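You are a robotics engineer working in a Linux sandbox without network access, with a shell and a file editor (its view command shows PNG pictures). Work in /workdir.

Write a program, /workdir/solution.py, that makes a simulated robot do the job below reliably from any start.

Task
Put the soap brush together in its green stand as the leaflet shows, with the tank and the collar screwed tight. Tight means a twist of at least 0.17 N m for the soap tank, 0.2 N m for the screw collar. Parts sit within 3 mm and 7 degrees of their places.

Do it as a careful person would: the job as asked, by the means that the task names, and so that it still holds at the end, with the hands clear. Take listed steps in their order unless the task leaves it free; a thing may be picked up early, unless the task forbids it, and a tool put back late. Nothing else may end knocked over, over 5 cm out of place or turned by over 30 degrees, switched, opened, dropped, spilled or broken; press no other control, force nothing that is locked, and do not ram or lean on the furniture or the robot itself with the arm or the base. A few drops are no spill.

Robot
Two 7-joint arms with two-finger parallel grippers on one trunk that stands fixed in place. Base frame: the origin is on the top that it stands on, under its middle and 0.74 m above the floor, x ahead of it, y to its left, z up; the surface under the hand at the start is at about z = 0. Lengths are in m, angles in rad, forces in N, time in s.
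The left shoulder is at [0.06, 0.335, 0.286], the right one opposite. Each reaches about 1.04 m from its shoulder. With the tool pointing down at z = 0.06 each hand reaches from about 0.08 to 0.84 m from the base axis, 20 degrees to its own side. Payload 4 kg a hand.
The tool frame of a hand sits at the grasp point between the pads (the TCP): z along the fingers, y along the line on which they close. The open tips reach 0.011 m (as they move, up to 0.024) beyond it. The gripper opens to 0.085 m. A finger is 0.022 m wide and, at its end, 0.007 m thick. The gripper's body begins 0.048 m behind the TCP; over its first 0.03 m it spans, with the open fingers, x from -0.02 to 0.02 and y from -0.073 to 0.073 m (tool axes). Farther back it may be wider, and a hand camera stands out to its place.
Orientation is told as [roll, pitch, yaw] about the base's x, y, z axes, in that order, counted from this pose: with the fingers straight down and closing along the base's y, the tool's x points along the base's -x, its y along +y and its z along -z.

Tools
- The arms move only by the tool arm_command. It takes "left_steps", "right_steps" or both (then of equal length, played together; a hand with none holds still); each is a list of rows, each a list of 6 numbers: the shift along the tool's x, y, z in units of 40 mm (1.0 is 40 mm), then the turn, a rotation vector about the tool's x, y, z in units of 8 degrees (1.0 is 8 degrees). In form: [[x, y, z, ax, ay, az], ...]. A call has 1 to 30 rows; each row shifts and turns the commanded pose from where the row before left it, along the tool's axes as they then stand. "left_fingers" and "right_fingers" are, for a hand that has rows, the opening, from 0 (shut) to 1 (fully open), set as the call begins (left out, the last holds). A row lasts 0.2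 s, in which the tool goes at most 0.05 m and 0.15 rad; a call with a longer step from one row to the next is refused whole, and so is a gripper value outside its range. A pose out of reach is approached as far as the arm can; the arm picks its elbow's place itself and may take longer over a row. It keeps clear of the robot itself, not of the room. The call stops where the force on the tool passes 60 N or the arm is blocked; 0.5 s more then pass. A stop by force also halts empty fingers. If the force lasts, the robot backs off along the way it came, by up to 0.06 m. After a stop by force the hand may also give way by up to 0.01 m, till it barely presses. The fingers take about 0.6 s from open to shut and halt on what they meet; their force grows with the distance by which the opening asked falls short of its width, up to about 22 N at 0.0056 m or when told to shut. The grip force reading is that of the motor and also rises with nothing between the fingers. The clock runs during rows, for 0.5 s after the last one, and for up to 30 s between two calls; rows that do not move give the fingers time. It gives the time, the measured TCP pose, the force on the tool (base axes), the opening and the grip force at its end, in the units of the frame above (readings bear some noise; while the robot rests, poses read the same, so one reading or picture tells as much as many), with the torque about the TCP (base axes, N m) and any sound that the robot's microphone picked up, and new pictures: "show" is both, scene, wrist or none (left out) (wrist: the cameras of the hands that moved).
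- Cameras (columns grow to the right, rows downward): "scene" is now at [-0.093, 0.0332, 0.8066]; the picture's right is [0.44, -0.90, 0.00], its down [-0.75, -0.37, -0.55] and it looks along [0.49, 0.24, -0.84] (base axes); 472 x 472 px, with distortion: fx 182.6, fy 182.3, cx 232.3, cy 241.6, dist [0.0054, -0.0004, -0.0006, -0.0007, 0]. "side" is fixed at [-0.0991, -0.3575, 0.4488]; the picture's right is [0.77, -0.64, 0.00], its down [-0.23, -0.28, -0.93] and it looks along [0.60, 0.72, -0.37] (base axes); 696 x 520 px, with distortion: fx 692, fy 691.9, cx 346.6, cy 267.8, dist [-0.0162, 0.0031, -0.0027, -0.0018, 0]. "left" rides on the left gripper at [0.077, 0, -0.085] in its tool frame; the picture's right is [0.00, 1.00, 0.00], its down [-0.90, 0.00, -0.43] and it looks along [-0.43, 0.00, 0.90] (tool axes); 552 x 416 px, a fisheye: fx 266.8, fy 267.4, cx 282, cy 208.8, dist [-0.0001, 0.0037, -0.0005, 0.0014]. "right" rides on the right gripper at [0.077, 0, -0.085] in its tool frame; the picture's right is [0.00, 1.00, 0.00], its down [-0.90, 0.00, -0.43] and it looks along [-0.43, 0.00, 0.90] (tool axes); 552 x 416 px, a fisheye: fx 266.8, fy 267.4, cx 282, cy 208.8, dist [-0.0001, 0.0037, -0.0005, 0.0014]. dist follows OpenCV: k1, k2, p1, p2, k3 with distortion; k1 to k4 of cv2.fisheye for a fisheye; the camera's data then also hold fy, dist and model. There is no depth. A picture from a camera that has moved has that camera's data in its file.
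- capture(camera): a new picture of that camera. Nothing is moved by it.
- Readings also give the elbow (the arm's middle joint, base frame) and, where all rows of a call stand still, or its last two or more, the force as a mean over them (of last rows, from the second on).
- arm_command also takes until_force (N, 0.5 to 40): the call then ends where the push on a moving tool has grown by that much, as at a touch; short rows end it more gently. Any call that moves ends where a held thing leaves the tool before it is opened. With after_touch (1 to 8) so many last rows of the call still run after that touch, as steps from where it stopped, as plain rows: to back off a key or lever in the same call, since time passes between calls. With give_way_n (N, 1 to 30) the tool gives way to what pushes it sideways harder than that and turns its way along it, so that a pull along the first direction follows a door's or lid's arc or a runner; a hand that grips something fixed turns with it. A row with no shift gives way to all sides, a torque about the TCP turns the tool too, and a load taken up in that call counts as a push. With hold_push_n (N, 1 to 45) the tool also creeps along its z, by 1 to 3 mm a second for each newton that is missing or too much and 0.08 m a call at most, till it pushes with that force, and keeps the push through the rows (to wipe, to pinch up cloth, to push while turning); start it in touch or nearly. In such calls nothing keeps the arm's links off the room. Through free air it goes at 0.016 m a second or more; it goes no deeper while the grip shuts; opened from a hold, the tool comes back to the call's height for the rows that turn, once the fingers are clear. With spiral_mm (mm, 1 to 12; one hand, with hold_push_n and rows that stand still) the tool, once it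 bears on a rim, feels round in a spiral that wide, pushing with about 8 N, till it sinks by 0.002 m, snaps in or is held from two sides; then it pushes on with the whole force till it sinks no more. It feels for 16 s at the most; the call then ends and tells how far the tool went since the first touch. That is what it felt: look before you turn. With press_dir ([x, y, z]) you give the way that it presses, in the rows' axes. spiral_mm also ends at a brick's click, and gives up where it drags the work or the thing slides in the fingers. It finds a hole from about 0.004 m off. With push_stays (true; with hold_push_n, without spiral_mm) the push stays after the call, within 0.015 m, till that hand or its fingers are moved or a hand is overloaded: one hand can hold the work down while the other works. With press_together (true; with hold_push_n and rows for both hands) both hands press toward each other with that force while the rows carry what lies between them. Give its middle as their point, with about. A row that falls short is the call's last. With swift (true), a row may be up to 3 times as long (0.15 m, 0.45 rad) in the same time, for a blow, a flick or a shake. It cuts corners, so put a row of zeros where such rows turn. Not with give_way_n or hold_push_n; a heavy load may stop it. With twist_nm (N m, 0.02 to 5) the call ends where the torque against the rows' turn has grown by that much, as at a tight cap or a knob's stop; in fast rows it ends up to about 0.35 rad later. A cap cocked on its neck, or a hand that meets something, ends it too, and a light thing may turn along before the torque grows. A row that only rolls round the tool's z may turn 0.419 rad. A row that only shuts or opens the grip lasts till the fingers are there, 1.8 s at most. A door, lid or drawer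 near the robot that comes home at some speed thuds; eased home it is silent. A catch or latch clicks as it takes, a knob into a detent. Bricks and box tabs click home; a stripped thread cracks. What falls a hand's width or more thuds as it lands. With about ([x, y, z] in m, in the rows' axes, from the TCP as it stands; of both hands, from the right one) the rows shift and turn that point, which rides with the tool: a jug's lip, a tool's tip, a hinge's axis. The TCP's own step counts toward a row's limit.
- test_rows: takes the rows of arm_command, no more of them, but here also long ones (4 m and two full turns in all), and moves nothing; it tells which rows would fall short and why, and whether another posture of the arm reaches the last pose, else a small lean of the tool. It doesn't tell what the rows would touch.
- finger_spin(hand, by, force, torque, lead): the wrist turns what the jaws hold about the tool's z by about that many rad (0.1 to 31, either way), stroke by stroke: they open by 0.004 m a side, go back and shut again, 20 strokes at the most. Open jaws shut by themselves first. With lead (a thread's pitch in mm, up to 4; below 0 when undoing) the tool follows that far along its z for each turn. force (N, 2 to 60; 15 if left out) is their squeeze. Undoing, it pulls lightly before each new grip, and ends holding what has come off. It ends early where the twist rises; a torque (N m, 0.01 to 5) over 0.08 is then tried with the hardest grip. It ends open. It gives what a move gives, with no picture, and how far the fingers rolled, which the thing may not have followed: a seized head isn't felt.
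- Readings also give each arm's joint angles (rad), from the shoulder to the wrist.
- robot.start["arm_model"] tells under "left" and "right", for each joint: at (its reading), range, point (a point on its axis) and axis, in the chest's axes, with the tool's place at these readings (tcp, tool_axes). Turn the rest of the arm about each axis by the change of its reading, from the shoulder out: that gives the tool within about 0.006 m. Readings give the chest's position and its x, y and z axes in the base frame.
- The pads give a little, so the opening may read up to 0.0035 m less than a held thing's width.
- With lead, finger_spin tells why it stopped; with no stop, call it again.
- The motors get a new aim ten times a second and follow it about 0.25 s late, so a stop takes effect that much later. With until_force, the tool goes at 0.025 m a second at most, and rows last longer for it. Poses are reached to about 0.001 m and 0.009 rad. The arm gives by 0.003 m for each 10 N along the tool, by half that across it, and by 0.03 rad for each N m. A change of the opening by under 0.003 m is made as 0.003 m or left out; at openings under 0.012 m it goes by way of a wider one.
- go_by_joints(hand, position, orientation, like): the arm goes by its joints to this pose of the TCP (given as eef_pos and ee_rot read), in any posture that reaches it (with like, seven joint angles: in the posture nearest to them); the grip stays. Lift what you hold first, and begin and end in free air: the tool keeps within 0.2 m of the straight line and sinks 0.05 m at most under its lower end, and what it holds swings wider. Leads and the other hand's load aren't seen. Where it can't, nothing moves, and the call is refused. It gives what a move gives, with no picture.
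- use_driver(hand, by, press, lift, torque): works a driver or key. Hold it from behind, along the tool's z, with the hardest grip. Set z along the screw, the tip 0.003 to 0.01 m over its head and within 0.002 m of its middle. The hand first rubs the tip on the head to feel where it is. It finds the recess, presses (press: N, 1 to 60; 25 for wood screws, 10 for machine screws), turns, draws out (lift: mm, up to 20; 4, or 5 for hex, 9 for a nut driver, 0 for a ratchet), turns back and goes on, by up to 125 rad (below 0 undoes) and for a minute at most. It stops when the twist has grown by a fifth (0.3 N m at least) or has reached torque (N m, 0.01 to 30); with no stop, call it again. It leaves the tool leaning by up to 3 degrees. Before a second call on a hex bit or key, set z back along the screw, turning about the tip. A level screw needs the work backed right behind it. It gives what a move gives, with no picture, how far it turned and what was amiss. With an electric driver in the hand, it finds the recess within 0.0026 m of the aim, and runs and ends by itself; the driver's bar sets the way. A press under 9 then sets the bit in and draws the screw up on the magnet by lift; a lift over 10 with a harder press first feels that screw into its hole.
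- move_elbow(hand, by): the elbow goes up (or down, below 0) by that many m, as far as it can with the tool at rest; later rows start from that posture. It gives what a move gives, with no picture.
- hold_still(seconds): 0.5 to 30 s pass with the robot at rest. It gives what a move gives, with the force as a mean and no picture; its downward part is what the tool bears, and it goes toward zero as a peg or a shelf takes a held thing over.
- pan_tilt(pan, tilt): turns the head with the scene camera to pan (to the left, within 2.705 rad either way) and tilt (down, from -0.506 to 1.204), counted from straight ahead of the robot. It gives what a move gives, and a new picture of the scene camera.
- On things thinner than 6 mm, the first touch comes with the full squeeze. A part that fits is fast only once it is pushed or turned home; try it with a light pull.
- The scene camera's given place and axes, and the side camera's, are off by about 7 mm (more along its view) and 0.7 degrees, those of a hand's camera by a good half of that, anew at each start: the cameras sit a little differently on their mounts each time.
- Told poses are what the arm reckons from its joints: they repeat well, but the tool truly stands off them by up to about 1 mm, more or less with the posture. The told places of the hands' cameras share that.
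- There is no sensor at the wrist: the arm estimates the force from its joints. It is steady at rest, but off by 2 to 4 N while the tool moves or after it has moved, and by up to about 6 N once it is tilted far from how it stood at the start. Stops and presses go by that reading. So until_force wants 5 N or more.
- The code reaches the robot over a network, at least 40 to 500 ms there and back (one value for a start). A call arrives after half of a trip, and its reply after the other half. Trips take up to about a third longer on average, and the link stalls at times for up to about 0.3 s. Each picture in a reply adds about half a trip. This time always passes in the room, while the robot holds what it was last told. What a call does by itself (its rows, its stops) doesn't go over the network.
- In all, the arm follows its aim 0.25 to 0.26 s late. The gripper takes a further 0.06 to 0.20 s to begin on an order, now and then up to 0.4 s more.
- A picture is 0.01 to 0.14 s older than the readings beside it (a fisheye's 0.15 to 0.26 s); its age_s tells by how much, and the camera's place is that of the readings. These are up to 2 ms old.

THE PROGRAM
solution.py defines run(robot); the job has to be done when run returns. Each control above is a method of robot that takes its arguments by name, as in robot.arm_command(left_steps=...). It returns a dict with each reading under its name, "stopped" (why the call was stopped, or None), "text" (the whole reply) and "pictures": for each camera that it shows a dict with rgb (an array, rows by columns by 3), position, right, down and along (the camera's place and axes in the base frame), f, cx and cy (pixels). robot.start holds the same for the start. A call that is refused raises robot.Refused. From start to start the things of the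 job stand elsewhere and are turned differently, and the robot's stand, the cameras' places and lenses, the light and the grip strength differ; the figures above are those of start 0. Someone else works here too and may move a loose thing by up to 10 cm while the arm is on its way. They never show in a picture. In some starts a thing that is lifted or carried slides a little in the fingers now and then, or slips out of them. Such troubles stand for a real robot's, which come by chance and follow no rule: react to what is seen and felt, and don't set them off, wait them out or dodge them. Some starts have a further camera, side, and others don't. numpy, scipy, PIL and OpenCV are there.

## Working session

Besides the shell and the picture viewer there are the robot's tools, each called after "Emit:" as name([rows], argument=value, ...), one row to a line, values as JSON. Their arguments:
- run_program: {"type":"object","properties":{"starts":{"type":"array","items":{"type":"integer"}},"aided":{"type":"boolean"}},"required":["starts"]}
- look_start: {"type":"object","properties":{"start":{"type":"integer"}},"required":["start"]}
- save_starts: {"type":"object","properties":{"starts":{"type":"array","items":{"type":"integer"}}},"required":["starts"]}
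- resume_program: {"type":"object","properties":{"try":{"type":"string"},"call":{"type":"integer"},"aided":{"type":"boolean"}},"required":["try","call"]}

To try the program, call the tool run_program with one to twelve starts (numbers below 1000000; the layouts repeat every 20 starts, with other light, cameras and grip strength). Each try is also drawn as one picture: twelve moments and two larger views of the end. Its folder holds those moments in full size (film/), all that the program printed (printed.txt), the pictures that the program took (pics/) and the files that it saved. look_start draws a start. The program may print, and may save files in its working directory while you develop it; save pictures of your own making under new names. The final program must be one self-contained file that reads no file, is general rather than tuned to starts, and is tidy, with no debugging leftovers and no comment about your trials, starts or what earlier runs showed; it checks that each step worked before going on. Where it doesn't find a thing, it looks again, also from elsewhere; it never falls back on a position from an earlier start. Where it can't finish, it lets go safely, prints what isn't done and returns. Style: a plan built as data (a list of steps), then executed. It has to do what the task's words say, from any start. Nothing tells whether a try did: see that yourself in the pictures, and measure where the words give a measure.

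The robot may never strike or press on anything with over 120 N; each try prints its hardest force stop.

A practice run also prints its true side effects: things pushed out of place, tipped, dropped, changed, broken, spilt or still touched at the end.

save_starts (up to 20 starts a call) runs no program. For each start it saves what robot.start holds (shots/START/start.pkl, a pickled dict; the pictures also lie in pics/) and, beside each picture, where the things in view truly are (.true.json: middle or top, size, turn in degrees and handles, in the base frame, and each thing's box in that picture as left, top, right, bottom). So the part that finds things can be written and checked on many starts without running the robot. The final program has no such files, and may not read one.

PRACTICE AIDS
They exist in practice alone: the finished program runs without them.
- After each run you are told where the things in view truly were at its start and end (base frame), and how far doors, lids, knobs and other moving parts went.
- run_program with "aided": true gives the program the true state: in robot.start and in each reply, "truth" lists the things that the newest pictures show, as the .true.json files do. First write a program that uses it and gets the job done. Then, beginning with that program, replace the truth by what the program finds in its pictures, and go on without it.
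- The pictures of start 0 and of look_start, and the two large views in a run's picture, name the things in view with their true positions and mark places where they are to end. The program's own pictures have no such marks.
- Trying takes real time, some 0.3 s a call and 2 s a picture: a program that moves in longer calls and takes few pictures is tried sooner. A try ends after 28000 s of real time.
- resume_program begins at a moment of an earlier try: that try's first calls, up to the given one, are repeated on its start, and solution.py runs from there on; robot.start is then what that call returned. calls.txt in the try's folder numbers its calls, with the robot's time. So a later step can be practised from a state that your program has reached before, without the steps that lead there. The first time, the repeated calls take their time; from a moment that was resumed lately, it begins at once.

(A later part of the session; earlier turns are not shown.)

```bash
cd /workdir; sed -n '/== pick bristle/,/== find/p' runs/032_start56/log.txt | sed -n 9,32p | cut -c1-190; echo; grep -h "FAILED\|SKIP\|LIFT\|== release\|== pick" -A1 runs/032_start46/log.txt | grep -v "^--\|== release" | sed 's/ r .* w / w /' | cut -c1-170 | grep -v "go_ \|fingers=[.0-9]* [-0-9. ]* w [0-9. ]* q3 [-0-9.]*   $" | head -70
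```

```text
33 t60 arm l 2  280.5 145.9 115.5 r 0.004 -0.327 2.355 F -1.4 2.9 3.8 Tz -0.07 w 0.0535 35.0 q3 -0.03   head(275,152,94,-173,0)
== put_back 
34 t63 go_ l 0  280.4 145.6 279.6 r 0.004 -0.328 2.354 F -1.7 1.4 2.9 Tz -0.05 w 0.0535 34.5 q3 -0.049   head(275,152,258,-173,0)
35 t66 go_ l 0  282.8 -103.7 254.7 r 0.415 0.183 2.487 F -1.1 0.0 2.7 Tz 0.11 w 0.0535 34.7 q3 -0.089   head(281,-113,235,-164,37)
36 t69 go_ l 0  346.4 -234.1 288.5 r 0.749 0.427 3.04 F 0.3 -0.3 0.2 Tz 0.04 w 0.0535 34.6 q3 -0.049   head(352,-250,274,-140,60)
37 go_by_joints REFUSED it found no way there; nothing moved
PRINT Setback: it found no way there; nothing moved.
== let_go 
== put_back 
38 go_by_joints REFUSED it found no way there; nothing moved
== find 

== pick bristle head
39 t74 arm l 2 fingers=0.819 282.1 -50.8 33.8 w 0.07 0.1 q3 0.026   head(307,-47,27,126,87)
== pick soap valve
60 t108 arm l 2 fingers=0.353 289.5 379.0 22.7 w 0.0296 0.0 q3 0.105   valve(300,363,7,28,90)
== pick pump spring
76 t140 arm l 2 fingers=0.348 249.1 100.3 22.9 w 0.0292 0.1 q3 0.255   spring(259,131,6,142,90)
== pick pump piston
98 t182 arm l 2 fingers=0.414 369.6 149.7 22.6 w 0.0352 0.0 q3 0.005   piston(374,158,9,102,105)
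== pick soap tank
107 t201 arm w 0.0784 0.0 q3 0.356   
125 t233 arm w 0.0676 0.0 q3 -0.003   tank(308,198,26,151,90)
== pick pump button
127 t235 arm w 0.0476 0.0 q3 -0.016   
149 t276 arm w 0.036 0.0 q3 0.014   button(416,79,13,118,108)
== pick screw collar
151 t278 arm w 0.07 0.1 q3 0.01   
FAILED the right arm was stopped (right hand): the held thing left the tool; the commanded pose is now the measured one
== let_go 
LIFT bristle head left 0.008903981633974482 0 -0.35 1.2207963267948965 [300. -40.  27.] 1.5707963267948966 -2.6179938779914944
LIFT soap valve right -8.673617379884035e-19 0 0.2 0.2 [300. 360.   7.] 1.5707963267948966 2.0943951023931957
217 t394 arm w 0.0408 0.0 q3 0.232   
LIFT pump spring left 0.00853922207786921 0 -0.35 1.2207963267948965 [260. 120.   7.] 1.5707963267948966 -2.0943951023931957
LIFT pump piston left 0.008576631575957156 0 -0.35 1.2207963267948965 [380. 160.  10.] 1.5707963267948966 -2.356194490192345
LIFT soap tank left 0.008233407045799302 0 -0.35 1.2207963267948965 [300. 200.  26.] 1.5707963267948966 -2.0943951023931957
LIFT pump button right 0.008275222039230621 0 -0.5 1.24 [420.  80.  13.] 1.8849555921538759 -3.141592653589793
253 t442 arm w 0.0588 0.1 q3 0.068   
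LIFT screw collar right 0.0037999999999999996 0 0.2 0.2 [252. 270.   7.] 0.0 0.0
262 t458 arm w 0.0708 0.1 q3 0.03   
== pick bristle head
== pick soap tank
297 t520 arm w 0.0788 0.1 q3 0.127   
317 t557 arm w 0.068 0.0 q3 -0.017   
== pick pump button
319 t559 arm w 0.0588 0.0 q3 -0.03   
339 t594 arm w 0.0476 0.1 q3 0.127   
== pick screw collar
341 t596 arm w 0.0696 0.1 q3 0.145   
FAILED the fingers did not close on the screw collar
== let_go 
== pick pump piston
358 t626 arm w 0.046 0.0 q3 0.086   
377 t660 arm w 0.0352 0.0 q3 0.002   
LIFT bristle head left 0.008903981633974482 0.0 -0.35 1.2207963267948965 [340.   0.  19.] 3.141592653589793 -2.6179938779913576
LIFT soap valve right -8.673617379884035e-19 0 0.2 0.2 [300. 360.   7.] 1.5707963267948966 2.0943951023931957
425 t746 arm w 0.0404 0.1 q3 0.354   
LIFT pump spring left 0.00853922207786921 0 -0.35 1.2207963267948965 [260. 120.   7.] 1.5707963267948966 -2.0943951023931957
LIFT pump piston left 0.008903981633974482 0.5235987755982988 -0.35 1.2207963267948965 [380. 160.  14.] 3.141592653589793 -2.3561944901921157
LIFT soap tank right 0.008903981633974482 0.5235987755982988 -0.35 1.2207963267948965 [300. 200.  26.] 3.141592653589793 -2.0943951023930953
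455 t791 arm w 0.0784 0.2 q3 0.099   
LIFT pump button left 0.008903981633974482 0.2617993877991494 -0.35 1.2207963267948965 [260. -40.  10.] 3.141592653589793 -0.785398163397449
LIFT screw collar right 0.0037999999999999996 0 0.2 0.2 [260. 269.   7.] 0.0 0.0
481 t834 arm w 0.0704 0.1 q3 0.246   
```

```bash
cd /workdir && wc -l src/*.py dev/*.py && cat src/a_geometry.py src/b_parts.py
```

```text
   180 src/a_geometry.py
   104 src/b_parts.py
   144 src/c_view.py
   150 src/d_edges.py
   122 src/d_find.py
   203 src/e_motion.py
   248 src/f_plans.py
   366 src/g_job.py
    85 dev/base.py
    14 dev/e1.py
    18 dev/e10.py
    35 dev/e11.py
    36 dev/e12.py
     7 dev/e13.py
    11 dev/e14.py
     8 dev/e15.py
    39 dev/e16.py
    18 dev/e17.py
    14 dev/e2.py
    28 dev/e3.py
    31 dev/e4.py
    26 dev/e5.py
    32 dev/e6.py
    10 dev/e7.py
     9 dev/e8.py
    13 dev/e9.py
     7 dev/hops.py
   166 dev/job_aided.py
    14 dev/job_survey.py
    30 dev/kin.py
    35 dev/lay.py
    66 dev/lib.py
    57 dev/mock.py
    43 dev/p1.py
    36 dev/p10.py
     3 dev/p11.py
    19 dev/p12.py
    36 dev/p13.py
     7 dev/p14.py
    18 dev/p15.py
    28 dev/p16.py
     7 dev/p17.py
    35 dev/p18.py
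    24 dev/p19.py
    32 dev/p2.py
    20 dev/p20.py
     7 dev/p21.py
    15 dev/p22.py
     9 dev/p23.py
    24 dev/p3.py
    36 dev/p4.py
    47 dev/p5.py
    35 dev/p6.py
    14 dev/p7.py
    20 dev/p8.py
    12 dev/p9.py
    56 dev/recorder.py
    29 dev/survey.py
    17 dev/tw.py
    34 dev/wrap.py
    25 dev/x1.py
  3014 total
import math
from collections import Counter, defaultdict
from contextlib import nullcontext, suppress
from dataclasses import dataclass
from functools import cache, cached_property
from itertools import combinations, product

import cv2
import numpy as np
from scipy import ndimage
from scipy.optimize import least_squares
from scipy.spatial.transform import Rotation

MM = 0.001
UP = np.array([0.0, 0.0, 1.0])
HANDS = ("left", "right")


class Trouble(Exception):
    """A step cannot be carried out as things stand."""


class Lost(Trouble):
    """Something is not where it was thought to be."""


# ---------------------------------------------------------------- geometry

ZERO_TOOL = np.diag([-1.0, 1.0, -1.0])
FULL_OPENING = 0.085
UPPER, LINKS = 10, 20       # so many of an arm's spheres stand for its upper arm, and for all but its hand


def axes_from_angles(angles):
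    return Rotation.from_euler("xyz", angles).as_matrix() @ ZERO_TOOL


def angles_from_axes(axes):
    return Rotation.from_matrix(axes @ ZERO_TOOL).as_euler("xyz")


def level(heading):
    return np.array([math.cos(heading), math.sin(heading), 0.0])


def tool_axes(heading, tilt=0.0):
    """Fingers down with the camera toward `heading`; `tilt` swings the fingers up toward that side."""
    x = math.cos(tilt) * level(heading) + math.sin(tilt) * UP
    z = math.sin(tilt) * level(heading) - math.cos(tilt) * UP
    return np.column_stack([x, np.cross(z, x), z])


def at(xy, z):
    return np.array([xy[0], xy[1], z], float)


def wrap(angle):
    return (angle + math.pi) % (2 * math.pi) - math.pi


def unit(vectors):
    return vectors / np.maximum(np.linalg.norm(vectors, axis=-1, keepdims=True), 1e-12)


def across_axis(axis, angles):
    """Unit vectors all round an axis."""
    first = unit(np.cross(axis, [1.0, 0.0, 0.0] if abs(axis[0]) < 0.8 else [0.0, 1.0, 0.0]))
    return np.outer(np.cos(angles), first) + np.outer(np.sin(angles), np.cross(axis, first))


def tip_reach(opening):
    """How far the fingertips stand beyond the TCP; they move on an arc as they close."""
    return math.sqrt(0.0575 ** 2 - (opening / 2 - 0.0057) ** 2) - 0.033


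class Kinematics:
    """Forward and inverse kinematics of one arm, from the robot's own model."""

    def __init__(self, start, hand):
        model = start["arm_model"][hand]
        chest, origin = np.array(start["chest axes"], float).T, np.array(start["chest position"], float)
        self.zero, self.limits = np.array(model["at"]), np.array(model["range"])
        self.points = np.array(model["point"]) @ chest.T + origin
        self.axes = np.array(model["axis"]) @ chest.T
        self.axes /= np.linalg.norm(self.axes, axis=1)[:, None]
        self.cross = [np.cross(np.eye(3), axis) for axis in self.axes]
        self.tcp = chest @ np.array(model["tcp"]) + origin
        self.tool = Rotation.from_matrix(chest @ np.array(model["tool_axes"]).T).as_matrix()
        tcp, _, joints, _ = self.forward(np.zeros(7))
        self.shoulder = joints[1]
        self.upper, self.fore, self.hand = np.diff([joints[1, 2], joints[3, 2], joints[5, 2], tcp[2]])

    def forward(self, q):
        """TCP, tool axes, and a point and the axis of every joint."""
        turn, shift = np.eye(3), np.zeros(3)
        joints, axes = np.zeros((7, 3)), np.zeros((7, 3))
        for i, (angle, k) in enumerate(zip(q - self.zero, self.cross)):
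            joints[i], axes[i] = turn @ self.points[i] + shift, turn @ self.axes[i]
            turn = turn @ (np.eye(3) + math.sin(angle) * k + (1 - math.cos(angle)) * k @ k)
            shift = joints[i] - turn @ self.points[i]
        return turn @ self.tcp + shift, turn @ self.tool, joints, axes

    def margin(self, q):
        return min((q - self.limits[:, 0]).min(), (self.limits[:, 1] - q).min())

    def refine(self, position, axes, q):
        """The posture next to q, with the same elbow roll, that gives the pose; None if there is none."""
        q, free = np.array(q, float), [0, 1, 3, 4, 5, 6]
        for _ in range(12):
            tcp, tool, joints, directions = self.forward(q)
            error = np.r_[position - tcp, 0.15 * np.cross(tool.T, axes.T).sum(axis=0)]
            if np.linalg.norm(error) < 2e-4:
                return q
            jacobian = np.vstack([np.cross(directions, tcp - joints).T, 0.3 * directions.T])[:, free]
            step = jacobian.T @ np.linalg.solve(jacobian @ jacobian.T + 2e-5 * np.eye(6), error)
            q[free] += step * min(1.0, 0.4 / np.abs(step).max())
        return None

    def postures(self, position, axes):
        """Elbow-up postures for a pose, the one with the least wrist roll first."""
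        wrist = position - self.hand * axes[:, 2] - self.shoulder
        bend = (wrist @ wrist - self.upper ** 2 - self.fore ** 2) / (2 * self.upper * self.fore)
        if abs(bend) >= 1:
            return []
        q = np.zeros(7)
        q[0] = math.atan2(wrist[1], wrist[0]) * np.sign(self.axes[0, 2])
        q[3] = math.acos(bend)
        q[1] = math.atan2(math.hypot(*wrist[:2]), wrist[2]) - math.atan2(
            self.fore * math.sin(q[3]), self.upper + self.fore * bend)
        _, tool, _, directions = self.forward(q)
        m = tool.T @ axes
        signs = np.sign([directions[4] @ tool[:, 2], directions[5] @ tool[:, 1], directions[6] @ tool[:, 2]])
        roll, pitch = math.atan2(m[1, 2], m[0, 2]), math.acos(np.clip(m[2, 2], -1, 1))
        spin = math.atan2(m[2, 1], -m[2, 0])
        found = []
        for wrist_angles in ([roll, pitch, spin], [roll + math.pi, -pitch, spin + math.pi]):
            q[4:] = wrap(signs * wrist_angles)
            solved = self.refine(position, axes, q) if self.margin(q) > -0.05 else None
            if solved is not None and self.margin(solved) > 0.03:
                found.append(solved)
        return sorted(found, key=lambda posture: abs(posture[4]))

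    def swings(self, position, axes):
        """The elbow-up postures for a pose, and those with the elbow swung to either side."""
        for upright in self.postures(position, axes):
            yield upright
            for swing in (0.3, -0.3):
                posture = upright
                for _ in range(3):
                    posture = self.refine(position, axes, posture + swing * np.eye(7)[2])
                    if posture is None or self.margin(posture) < 0.05:
                        break
                    yield posture


def hand_spheres(opening):
    """Rows of (x, y, z, radius) in the tool frame that cover the gripper and its camera."""
    tip, pad = tip_reach(opening), opening / 2 + 0.004
    half = [(x, pad, tip - back, 0.007) for back in (0.005, 0.016) for x in (-0.005, 0.005)]
    half += [(0, pad + 0.006, tip - 0.034, 0.014), (0, 0.7 * pad + 0.02, -0.042, 0.018),
             (0, 0.044 + 0.12 * opening, -0.065, 0.021), (0, 0.015, -0.07, 0.024), (0, 0.018, -0.098, 0.038)]
    middle = [(0, 0, -0.135, 0.046), (0.077, 0, -0.098, 0.026), (0.055, 0, -0.125, 0.028)]
    return np.array(half + [(x, -y, z, r) for x, y, z, r in half] + middle)


def link_spheres(joints, tcp):
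    """Spheres over an arm from its shoulder down to the gripper's flange."""
    shoulder, elbow, wrist = joints[1::2]
    centres = np.vstack([np.linspace(shoulder, elbow, UPPER, endpoint=False), np.linspace(elbow, wrist, 7),
                         wrist + np.outer([0.15, 0.3, 0.43], tcp - wrist)])
    return np.column_stack([centres, [0.062] * (LINKS - 3) + [0.052] * 3])


def placed(spheres, position, axes):
    return np.column_stack([spheres[:, :3] @ axes.T + position, spheres[:, 3]])


def gap_between(first, second):
    apart = np.linalg.norm(first[:, None, :3] - second[None, :, :3], axis=2)
    return (apart - first[:, None, 3] - second[None, :, 3]).min()


# ---------------------------------------------------------------- the parts

@dataclass(frozen=True, eq=False)
class Part:
    """A turned shape. Its sizes are in mm; heights count from its own foot, `seat` from the table."""

    name: str
    outline: tuple          # half cross-section as (radius, height) corners
    tint: tuple             # its warmth and greenness, less those of the table
    least: float            # a poorer match of this shape and tint is something else
    seat: float             # height of its foot in the finished brush
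    width: float = 0.0      # between the pads when it is held
    tips: float = 0.0       # height of the fingertips when it is held
    guide: float = 0.0      # how far it goes down into or over the part below it
    waist: float = 0.0      # the height at which the fingertips aim when it has fallen over
    leans: tuple = (90, 180)    # how far its axis is off upright when it has fallen over, degrees
    thread: float = 0.0     # how far it sinks while it is screwed home
    tight: float = 0.0      # the twist that it needs, N m
    grip: float = 0.0       # the opening that is asked for to hold it, m; only a soft part is spared the full squeeze

    @property
    def radius(self):
        return max(r for r, _ in self.outline) * MM

    @property
    def height(self):
        return max(z for _, z in self.outline) * MM


STAND = Part("stand", ((0, 0), (38, 0), (38, 22), (30, 22), (28, 19), (28, 6), (0, 6)),
             tint=(-0.48, 0.15), least=0.2, seat=0)
HEAD = Part("bristle head", ((0, 0), (25.5, 0), (25.5, 22), (27, 22), (27, 28), (19, 30), (19, 38), (8.1, 37.6),
                             (7.7, 28.5), (0, 28.5)),
            tint=(-0.75, -0.13), least=0.3, seat=6, width=53.4, tips=21, guide=16, waist=21)
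VALVE = Part("soap valve", ((0, 0), (7, 0), (7.2, 16), (3.7, 16), (3.8, 24.5), (0, 24.5)),
             tint=(0.5, 0), least=0.11, seat=34, width=13.9, tips=11, guide=10, waist=14, leans=(90,))
SPRING = Part("pump spring", ((5, 0), (6.6, 0), (6.6, 26), (5, 26)),
              tint=(-0.16, -0.015), least=0.16, seat=50, width=12.9, tips=12, guide=8, waist=14, leans=(90,))
PISTON = Part("pump piston", ((7.7, 0), (9.7, 0), (9.7, 12), (5.2, 12.7), (5.3, 27.7), (0, 27.7), (0, 10), (7.7, 10)),
              tint=(-0.2, -0.015), least=0.25, seat=66, width=19.1, tips=2, guide=10, waist=14, leans=(90, 106, 180))
TANK = Part("soap tank", ((21, 0), (26, 0), (26, 41), (16.7, 44), (16.7, 52), (10.5, 52), (10.5, 42), (21, 40)),
            tint=(-0.45, -0.03), least=0.25, seat=34, width=51.6, tips=20, guide=4.4, waist=24, thread=6, tight=0.17)
BUTTON = Part("pump button", ((0, 0), (16.4, 0), (16.4, 2), (11.2, 2.5), (11.2, 17.6), (8.5, 20.3), (0, 20.3)),
              tint=(-0.05, 0.35), least=0.22, seat=86, width=21, tips=7, guide=7, waist=15, leans=(108, 180), grip=0.0185)
COLLAR = Part("screw collar", ((18.7, 0), (22, 0), (22, 14), (12.4, 14), (12.4, 12.5), (18.7, 12.5)),
              tint=(-0.65, -0.13), least=0.3, seat=78, width=43.5, tips=3, guide=4.4, waist=13, thread=6, tight=0.2)
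PARTS = (STAND, HEAD, VALVE, SPRING, PISTON, TANK, BUTTON, COLLAR)
PITCH = 3 * MM


@dataclass
class Thing:
    """A part where it is: the middle of its foot, and its axis from foot to top."""

    part: Part
    foot: np.ndarray
    axis: np.ndarray

    @property
    def middle(self):
        return self.foot + self.axis * self.part.height / 2

    @property
    def lean(self):
        return math.acos(np.clip(self.axis[2], -1, 1))

    @property
    def heading(self):
        return math.atan2(self.axis[1], self.axis[0])

    @property
    def bottom(self):
        """The height of its lowest point."""
        return self.foot[2] + min(z * self.axis[2] - r * math.sin(self.lean) for r, z in self.part.outline) * MM

    def shifted(self, shift):
        return Thing(self.part, self.foot + shift, self.axis)

    def distance(self, points):
        """From each point to the cylinder that encloses the part."""
        offset = points - self.middle
        along = offset @ self.axis
        across = np.linalg.norm(offset - along[:, None] * self.axis, axis=1)
        gaps = np.stack([across - self.part.radius, np.abs(along) - self.part.height / 2])
        return np.linalg.norm(np.maximum(gaps, 0), axis=0) + np.minimum(gaps.max(axis=0), 0)

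    def spheres(self):
        """Rows of (x, y, z, radius) that fill the enclosing cylinder."""
        size = min(self.part.radius, self.part.height / 2, 0.012)
        ring = (self.part.radius - size) * across_axis(self.axis, np.arange(8) * math.pi / 4)
        centres = np.vstack([self.foot + self.axis * z + ring for z in (size, self.part.height - size)])
        return np.column_stack([centres, np.full(len(centres), 1.2 * size)])


def standing(part, xy, z=0.0):
    return Thing(part, at(xy, z), UP)


def resting(part, xy, lean, heading):
    """A part on the table with its middle over a point, its top leaning toward `heading`."""
    thing = Thing(part, np.zeros(3), math.sin(lean) * level(heading) + math.cos(lean) * UP)
    return thing.shifted(at(xy[:2] - thing.middle[:2], -thing.bottom))
```

```bash
cd /workdir && cat src/c_view.py src/d_edges.py
```

```text
# ---------------------------------------------------------------- pictures

def table_grid(x_range, y_range, step):
    x, y = np.meshgrid(np.arange(*x_range, step), np.arange(*y_range, step), indexing="ij")
    return np.dstack([x, y, np.zeros_like(x)])


def disc(radius):
    return cv2.getStructuringElement(cv2.MORPH_ELLIPSE, (2 * radius + 1, 2 * radius + 1))


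class Camera:
    """A hand's camera: its place on the tool as first told, and what has been learnt about it since."""

    def __init__(self, picture, position, axes):
        self.place = axes.T @ (picture["position"] - position)
        self.axes = axes.T @ Rotation.from_matrix(
            np.column_stack([picture["right"], picture["down"], picture["along"]])).as_matrix()
        self.mount = np.zeros(6)            # a shift and a turn in its own axes that correct the place
        self.table = np.zeros((0, 2))       # tints of the table top in its pictures


class View:
    """A picture of a hand's camera, taken at this pose and opening of the tool."""

    def __init__(self, picture, camera, position, axes, opening):
        self.rgb, self.camera = picture["rgb"], camera
        self.tcp, self.tool, self.opening = position, axes, opening
        self.focal = np.array([picture["f"], picture.get("fy", picture["f"])])
        self.centre = np.array([picture["cx"], picture["cy"]])
        self.dist = np.array(picture["dist"][:4])
        self.size = np.array(self.rgb.shape[1::-1])
        self.remount()
        rows, columns = np.indices(self.rgb.shape[:2])
        self.lens = np.hypot(columns - self.centre[0], rows - self.centre[1]) < 1.05 * self.focal[0]
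        self.usable = self.lens & ~self.covered(placed(hand_spheres(opening), position, axes))
        red, green, blue = np.moveaxis(np.log(cv2.GaussianBlur(self.rgb.astype(np.float32), (0, 0), 0.7) + 6), 2, 0)
        self.raw_tints = np.dstack([red - blue, green - (red + blue) / 2])
        pixels = self.project(table_grid((0.12, 0.48), (-0.08, 0.4), 0.02))
        camera.table = np.vstack([camera.table, self.sample(self.raw_tints, pixels)[self.flag(self.usable, pixels)]])

    @cached_property
    def tints(self):
        """Warmth and greenness of each pixel, less those of the table top round it."""
        tints = self.raw_tints - np.median(self.camera.table, axis=0).astype(np.float32)
        warmth, greenness = np.moveaxis(cv2.GaussianBlur(tints, (0, 0), 1.5), 2, 0)
        bare = ((np.abs(warmth - 0.03) < 0.16) & (np.abs(greenness) < 0.045) & self.usable).astype(np.float32)
        return tints - cv2.blur(tints * bare[..., None], (41, 41)) / (cv2.blur(bare, (41, 41))[..., None] + 0.03)

    @cached_property
    def slopes(self):
        """xx, xy and yy of the colour gradient, in units of the picture's grain."""
        mix = np.array([[0.58, 0.58, 0.58], [1.4, 0, -1.4], [-0.8, 1.6, -0.8]], np.float32)
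        image = cv2.GaussianBlur(self.rgb.astype(np.float32) @ mix.T, (0, 0), 0.8)
        dx, dy = cv2.Scharr(image, -1, 1, 0) / 32, cv2.Scharr(image, -1, 0, 1) / 32
        tensor = np.dstack([(dx * dx).sum(axis=2), (dx * dy).sum(axis=2), (dy * dy).sum(axis=2)])
        return tensor / max(np.median(tensor[..., 0] + tensor[..., 2]), 1.0)

    def remount(self):
        camera = self.camera
        self.place = self.tcp + self.tool @ (camera.place + camera.axes @ camera.mount[:3])
        self.axes = self.tool @ camera.axes @ Rotation.from_rotvec(camera.mount[3:]).as_matrix()

    def project(self, points):
        local = (points - self.place) @ self.axes
        across = np.maximum(np.hypot(local[..., 0], local[..., 1]), 1e-9)
        angle = np.arctan2(across, local[..., 2])
        bent = angle * np.polyval(np.r_[self.dist[::-1], 1.0], np.minimum(angle, 1.5) ** 2)
        return self.centre + self.focal * local[..., :2] * (bent / across)[..., None]

    def worth(self, points):
        """How much this picture can tell about points on the table: more from near by and from above."""
        offset = self.place - points
        reach = np.linalg.norm(offset, axis=-1)
        return np.maximum(offset[..., 2] / reach - 0.45, 0) / reach ** 2

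    def covered(self, spheres):
        """The pixels behind these spheres."""
        mask = np.zeros(self.rgb.shape[:2], np.uint8)
        for *centre, radius in spheres:
            offset = centre - self.place
            reach = np.linalg.norm(offset)
            if reach > 1.3 * radius and offset @ self.axes[:, 2] > 0.2 * reach:
                ring = across_axis(offset / reach, np.arange(16) * math.pi / 8) * radius
                cv2.fillConvexPoly(mask, np.round(self.project(centre + ring)).astype(np.int32), 1)
        return mask > 0

    def silhouette(self, thing, margin):
        """The pixels behind a part's enclosing cylinder."""
        ring = across_axis(thing.axis, np.arange(16) * math.pi / 8) * (thing.part.radius + margin)
        corners = np.vstack([thing.foot + ring, thing.foot + thing.axis * (thing.part.height + margin) + ring])
        mask = np.zeros(self.rgb.shape[:2], np.uint8)
        cv2.fillConvexPoly(mask, cv2.convexHull(np.round(self.project(corners)).astype(np.int32)), 1)
        return mask > 0

    def flag(self, mask, pixels):
        """A mask's value at pixels; False outside the picture."""
        index = np.round(pixels).astype(int)
        inside = ((index >= 0) & (index < self.size)).all(axis=-1)
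        index = np.clip(index, 0, self.size - 1)
        return inside & mask[index[..., 1], index[..., 0]]

    def sample(self, image, pixels):
        flat = pixels.reshape(len(pixels), -1, 2).astype(np.float32)
        values = cv2.remap(image, flat, None, cv2.INTER_LINEAR, borderMode=cv2.BORDER_REPLICATE)
        return values.reshape(pixels.shape[:-1] + image.shape[2:])


def bare_table(view, things):
    """The pixels that surely show the wooden top, a green mat, or one of these things on them."""
    warmth, greenness = np.moveaxis(cv2.GaussianBlur(view.tints, (0, 0), 1.0), 2, 0)
    bare = (warmth > -0.09) & (warmth < 0.25) & (np.abs(greenness) < 0.045)
    bare |= (warmth > -0.58) & (warmth < 0) & (greenness > 0.012 - 0.06 * warmth) & (greenness < 0.12)
    for thing in things:
        bare |= view.silhouette(thing, 0.008)
    bare = cv2.morphologyEx((bare & view.usable).astype(np.uint8), cv2.MORPH_OPEN, disc(8))
    patches, _ = ndimage.label(cv2.erode(bare, disc(2)))
    return (patches > 0) & (np.bincount(patches.ravel()) > 3000)[patches]


class Room:
    """What stands on the table apart from the parts: for each cell, the height at which two pictures see past it."""

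    CELL, TALLEST, MAST_FOOT = 0.008, 0.28, 0.14
    X, Y = (-0.2, 0.9), (-0.7, 0.8)

    def __init__(self, views, things):
        ground = table_grid(self.X, self.Y, self.CELL)
        heights = np.full((len(views), *ground.shape[:2]), self.TALLEST)
        for view, lowest in zip(views, heights):
            bare = bare_table(view, things)
            for z in np.arange(0, self.TALLEST, self.CELL)[::-1]:
                lowest[view.flag(bare, view.project(ground + z * UP))] = z
        self.heights = ndimage.grey_closing(ndimage.grey_opening(np.sort(heights, axis=0)[1], size=2), size=3)
        self.heights = np.minimum(self.heights, np.where(np.linalg.norm(ground, axis=2) < 0.1, self.MAST_FOOT, 1))
        solid = self.heights[:, :, None] > np.arange(self.CELL / 2, self.TALLEST + 0.16, self.CELL)
        self.field = (ndimage.distance_transform_edt(~solid) - ndimage.distance_transform_edt(solid)) * self.CELL
        self.field -= np.sign(self.field) * self.CELL / 2

    def distance(self, points):
        index = (points - [self.X[0], self.Y[0], self.CELL / 2]) / self.CELL
        return ndimage.map_coordinates(self.field, index.T, order=1, mode="nearest")


# ---------------------------------------------------------------- fitting shapes to edges

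@cache
def section(part):
    """Which cells of a quarter-millimetre (radius, height) grid lie well inside the part."""
    corners = np.array(part.outline, float)
    corners[corners[:, 0] == 0, 0] = -1
    inside = np.zeros((400, 400), np.uint8)
    cv2.fillPoly(inside, [np.round(corners[:, ::-1] * 4 + [8, 0]).astype(np.int32)], 1)
    return cv2.erode(inside, disc(1)) > 0


def hides(thing, points, eye):
    """Whether the thing stands between each point and the eye."""
    rays = points[:, None] + unit(eye - points)[:, None] * np.geomspace(0.0008, 0.1, 48)[:, None] - thing.foot
    height = rays @ thing.axis
    radius = np.sqrt(np.maximum((rays * rays).sum(axis=2) - height ** 2, 0))
    cells = np.clip(np.round([radius * 4000, height * 4000 + 8]), 0, 399).astype(int)
    return section(thing.part)[cells[0], cells[1]].any(axis=1)


def edge_marks(thing, view, spacing=2.5):
    """Points, `spacing` pixels apart, and directions along a part's rims and along its contours from this side."""
    eye = view.place - thing.foot
    lift = eye @ thing.axis
    aside = np.linalg.norm(eye - lift * thing.axis)
    toward = unit(eye - lift * thing.axis + 1e-9)
    across = np.cross(thing.axis, toward)
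    step = spacing * np.linalg.norm(eye) / view.focal[0]
    corners = np.array(thing.part.outline) * MM
    marks = []      # angle, radius, height, and the direction's share round, outward and upward
    for (r, z), (next_r, next_z) in zip(corners, np.roll(corners, -1, axis=0)):
        if r > 0:
            count = 2 * math.ceil(math.pi * r / step)
            marks += [(angle, r, z, 1, 0, 0) for angle in (np.arange(count) + 0.5) * 2 * math.pi / count]
        out, up = next_r - r, next_z - z
        if r > 0 and up > 0 and abs(up * r + out * (lift - z)) < up * aside:
            angle = math.acos((up * r + out * (lift - z)) / (up * aside))
            count = round(np.linalg.norm(np.cross(unit(eye), out * across + up * thing.axis)) / step)
            marks += [(side * angle, r + out * t, z + up * t, 0, out, up)
                      for t in (np.arange(count) + 0.5) / max(count, 1) for side in (-1, 1)]
    angle, r, z, round_, out, up = np.array(marks).T[..., None]
    radial = np.cos(angle) * toward + np.sin(angle) * across
    return (thing.foot + r * radial + z * thing.axis,
            unit(round_ * np.cross(thing.axis, radial) + out * radial + up * thing.axis))


def visible_marks(view, thing, around=()):
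    """The marks of a part that neither it nor the things around it hide; the tank is clear."""
    points, directions = edge_marks(thing, view)
    for other in (thing, *(other for other in around if other.part is not TANK)):
        seen = ~hides(other, points, view.place)
        points, directions = points[seen], directions[seen]
    return points, directions


class Sketch:
    """Marks on edges that a view should show, as far as they fall within a mask."""

    def __init__(self, view, points, directions, mask):
        self.view = view
        pixels = view.project(points)
        keep = view.flag(mask, pixels)
        self.share = keep.sum() / max(len(keep), 1)
        self.points, self.pixels = points[keep], pixels[keep]
        along = unit(view.project(self.points + 0.1 * MM * directions[keep]) - self.pixels)
        self.normals = along[:, ::-1] * [1, -1]

    def slopes(self, pixels):
        """The squared slope across and along the edges when the marks stand at these pixels."""
        xx, xy, yy = np.moveaxis(self.view.sample(self.view.slopes, pixels), -1, 0)
        x, y = self.normals.T
        across = np.maximum(xx * x * x + 2 * xy * x * y + yy * y * y, 0)
        return across, xx + yy - across

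    def agreement(self, pixels):
        """How well the picture's edges run like the sketch's: about 0 by chance, 1 at best."""
        across, along = self.slopes(pixels)
        return ((across - along) / (across + along + 4)).mean(axis=-1)

    def strength(self, pixels):
        across, along = self.slopes(pixels)
        return np.log1p(across / (4 + along)).mean(axis=-1)

    def flow(self, shifts):
        """How the marks move in the picture for each of these small shifts of their points."""
        return np.array([self.view.project(self.points + shift) - self.pixels for shift in shifts])


def lattice(count, dimensions=2):
    """Whole-number points of a square or cube round the origin."""
    return np.indices([2 * count + 1] * dimensions).reshape(dimensions, -1).T - count


def align(sketches, flows, reach, weights=None):
    """The mix of flows, each up to `reach`, that best lays sketches on their pictures; and how well they then agree."""
    def rate(measure, mixes):
        return np.average([measure(sketch, sketch.pixels + np.tensordot(mixes, flow, 1))
                           for sketch, flow in zip(sketches, flows)], axis=0, weights=weights)

    steps = 1.5 / np.sqrt(np.square(flows[0]).sum(axis=2).mean(axis=1))
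    counts = np.ceil(reach / steps).astype(int)
    mixes = (np.indices(2 * counts + 1).reshape(len(steps), -1).T - counts) * steps
    for finer in (0.4, 0.2, 0.08):
        mixes = mixes[np.argmax(rate(Sketch.strength, mixes))] + lattice(2, len(steps)) * finer * steps
    best = mixes[np.argmax(rate(Sketch.strength, mixes))]
    return best, rate(Sketch.agreement, best[None])[0]


def fit(view, thing, reach, around=()):
    """The thing shifted over the table onto its edges in the picture, and how well they agree; 0 if it isn't in view."""
    if not view.worth(thing.middle) or not view.flag(view.lens, view.project(thing.middle)):
        return thing, 0.0
    sketch = Sketch(view, *visible_marks(view, thing, around), view.usable)
    if sketch.share < 0.6:
        return thing, 0.0
    shift, agreement = align([sketch], [sketch.flow(np.eye(3)[:2] * MM)], reach / MM)
    return thing.shifted(at(shift, 0) * MM), agreement


def misfit(view, thing):
    """How much better a held part's edges would agree with the picture had it slid or tipped between the pads."""
    points, directions = visible_marks(view, thing)
    closing = view.tool[:, 1]
    between = np.abs((points - view.tcp) @ closing) < view.opening / 2 - 0.3 * MM
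    sketch = Sketch(view, points[between], directions[between], view.lens)
    across = np.cross(closing, unit(thing.middle - view.place))
    flows = sketch.flow([across * MM, np.cross(math.radians(1) * closing, sketch.points - thing.middle)])
    mixes = lattice(24) * [0.35, 0.8]
    strengths = sketch.strength(sketch.pixels + np.tensordot(mixes, flows, 1))
    return strengths.max() / strengths[(np.abs(mixes) <= [1.3, 4]).all(axis=1)].max()


FINGER_EDGES = np.array([     # ends of the edges of one open fingertip, in mm in the tool frame
    [(11, 43, 7.1), (11, 49.1, 7.1)], [(11, 44.2, -27.1), (11, 49.1, -27.1)],
    [(11, 44.2, 5), (11, 44.2, -25)], [(11, 49.1, 5), (11, 49.1, -25)],
    [(7, 42, 8.8), (-7, 42, 8.8)], [(-9.2, 42, 3), (-9.2, 42, -17)]])


def sight_finger(views, side):
    """A point of an open finger, and the pixel at which these pictures of one camera show it."""
    ends = FINGER_EDGES * [1, side, 1] * MM
    points = np.linspace(ends[:, 0], ends[:, 1], 10, axis=1).reshape(-1, 3)
    directions = np.repeat(unit(ends[:, 1] - ends[:, 0]), 10, axis=0)
    sketches = [Sketch(view, view.tcp + points @ view.tool.T, directions @ view.tool.T, view.lens) for view in views]
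    offset, agreement = align(sketches, [np.eye(2)[:, None]] * len(views), 24)
    point = sketches[0].points.mean(axis=0)
    return [(views[0], point, views[0].project(point) + offset)] if agreement > 0.4 else []
```

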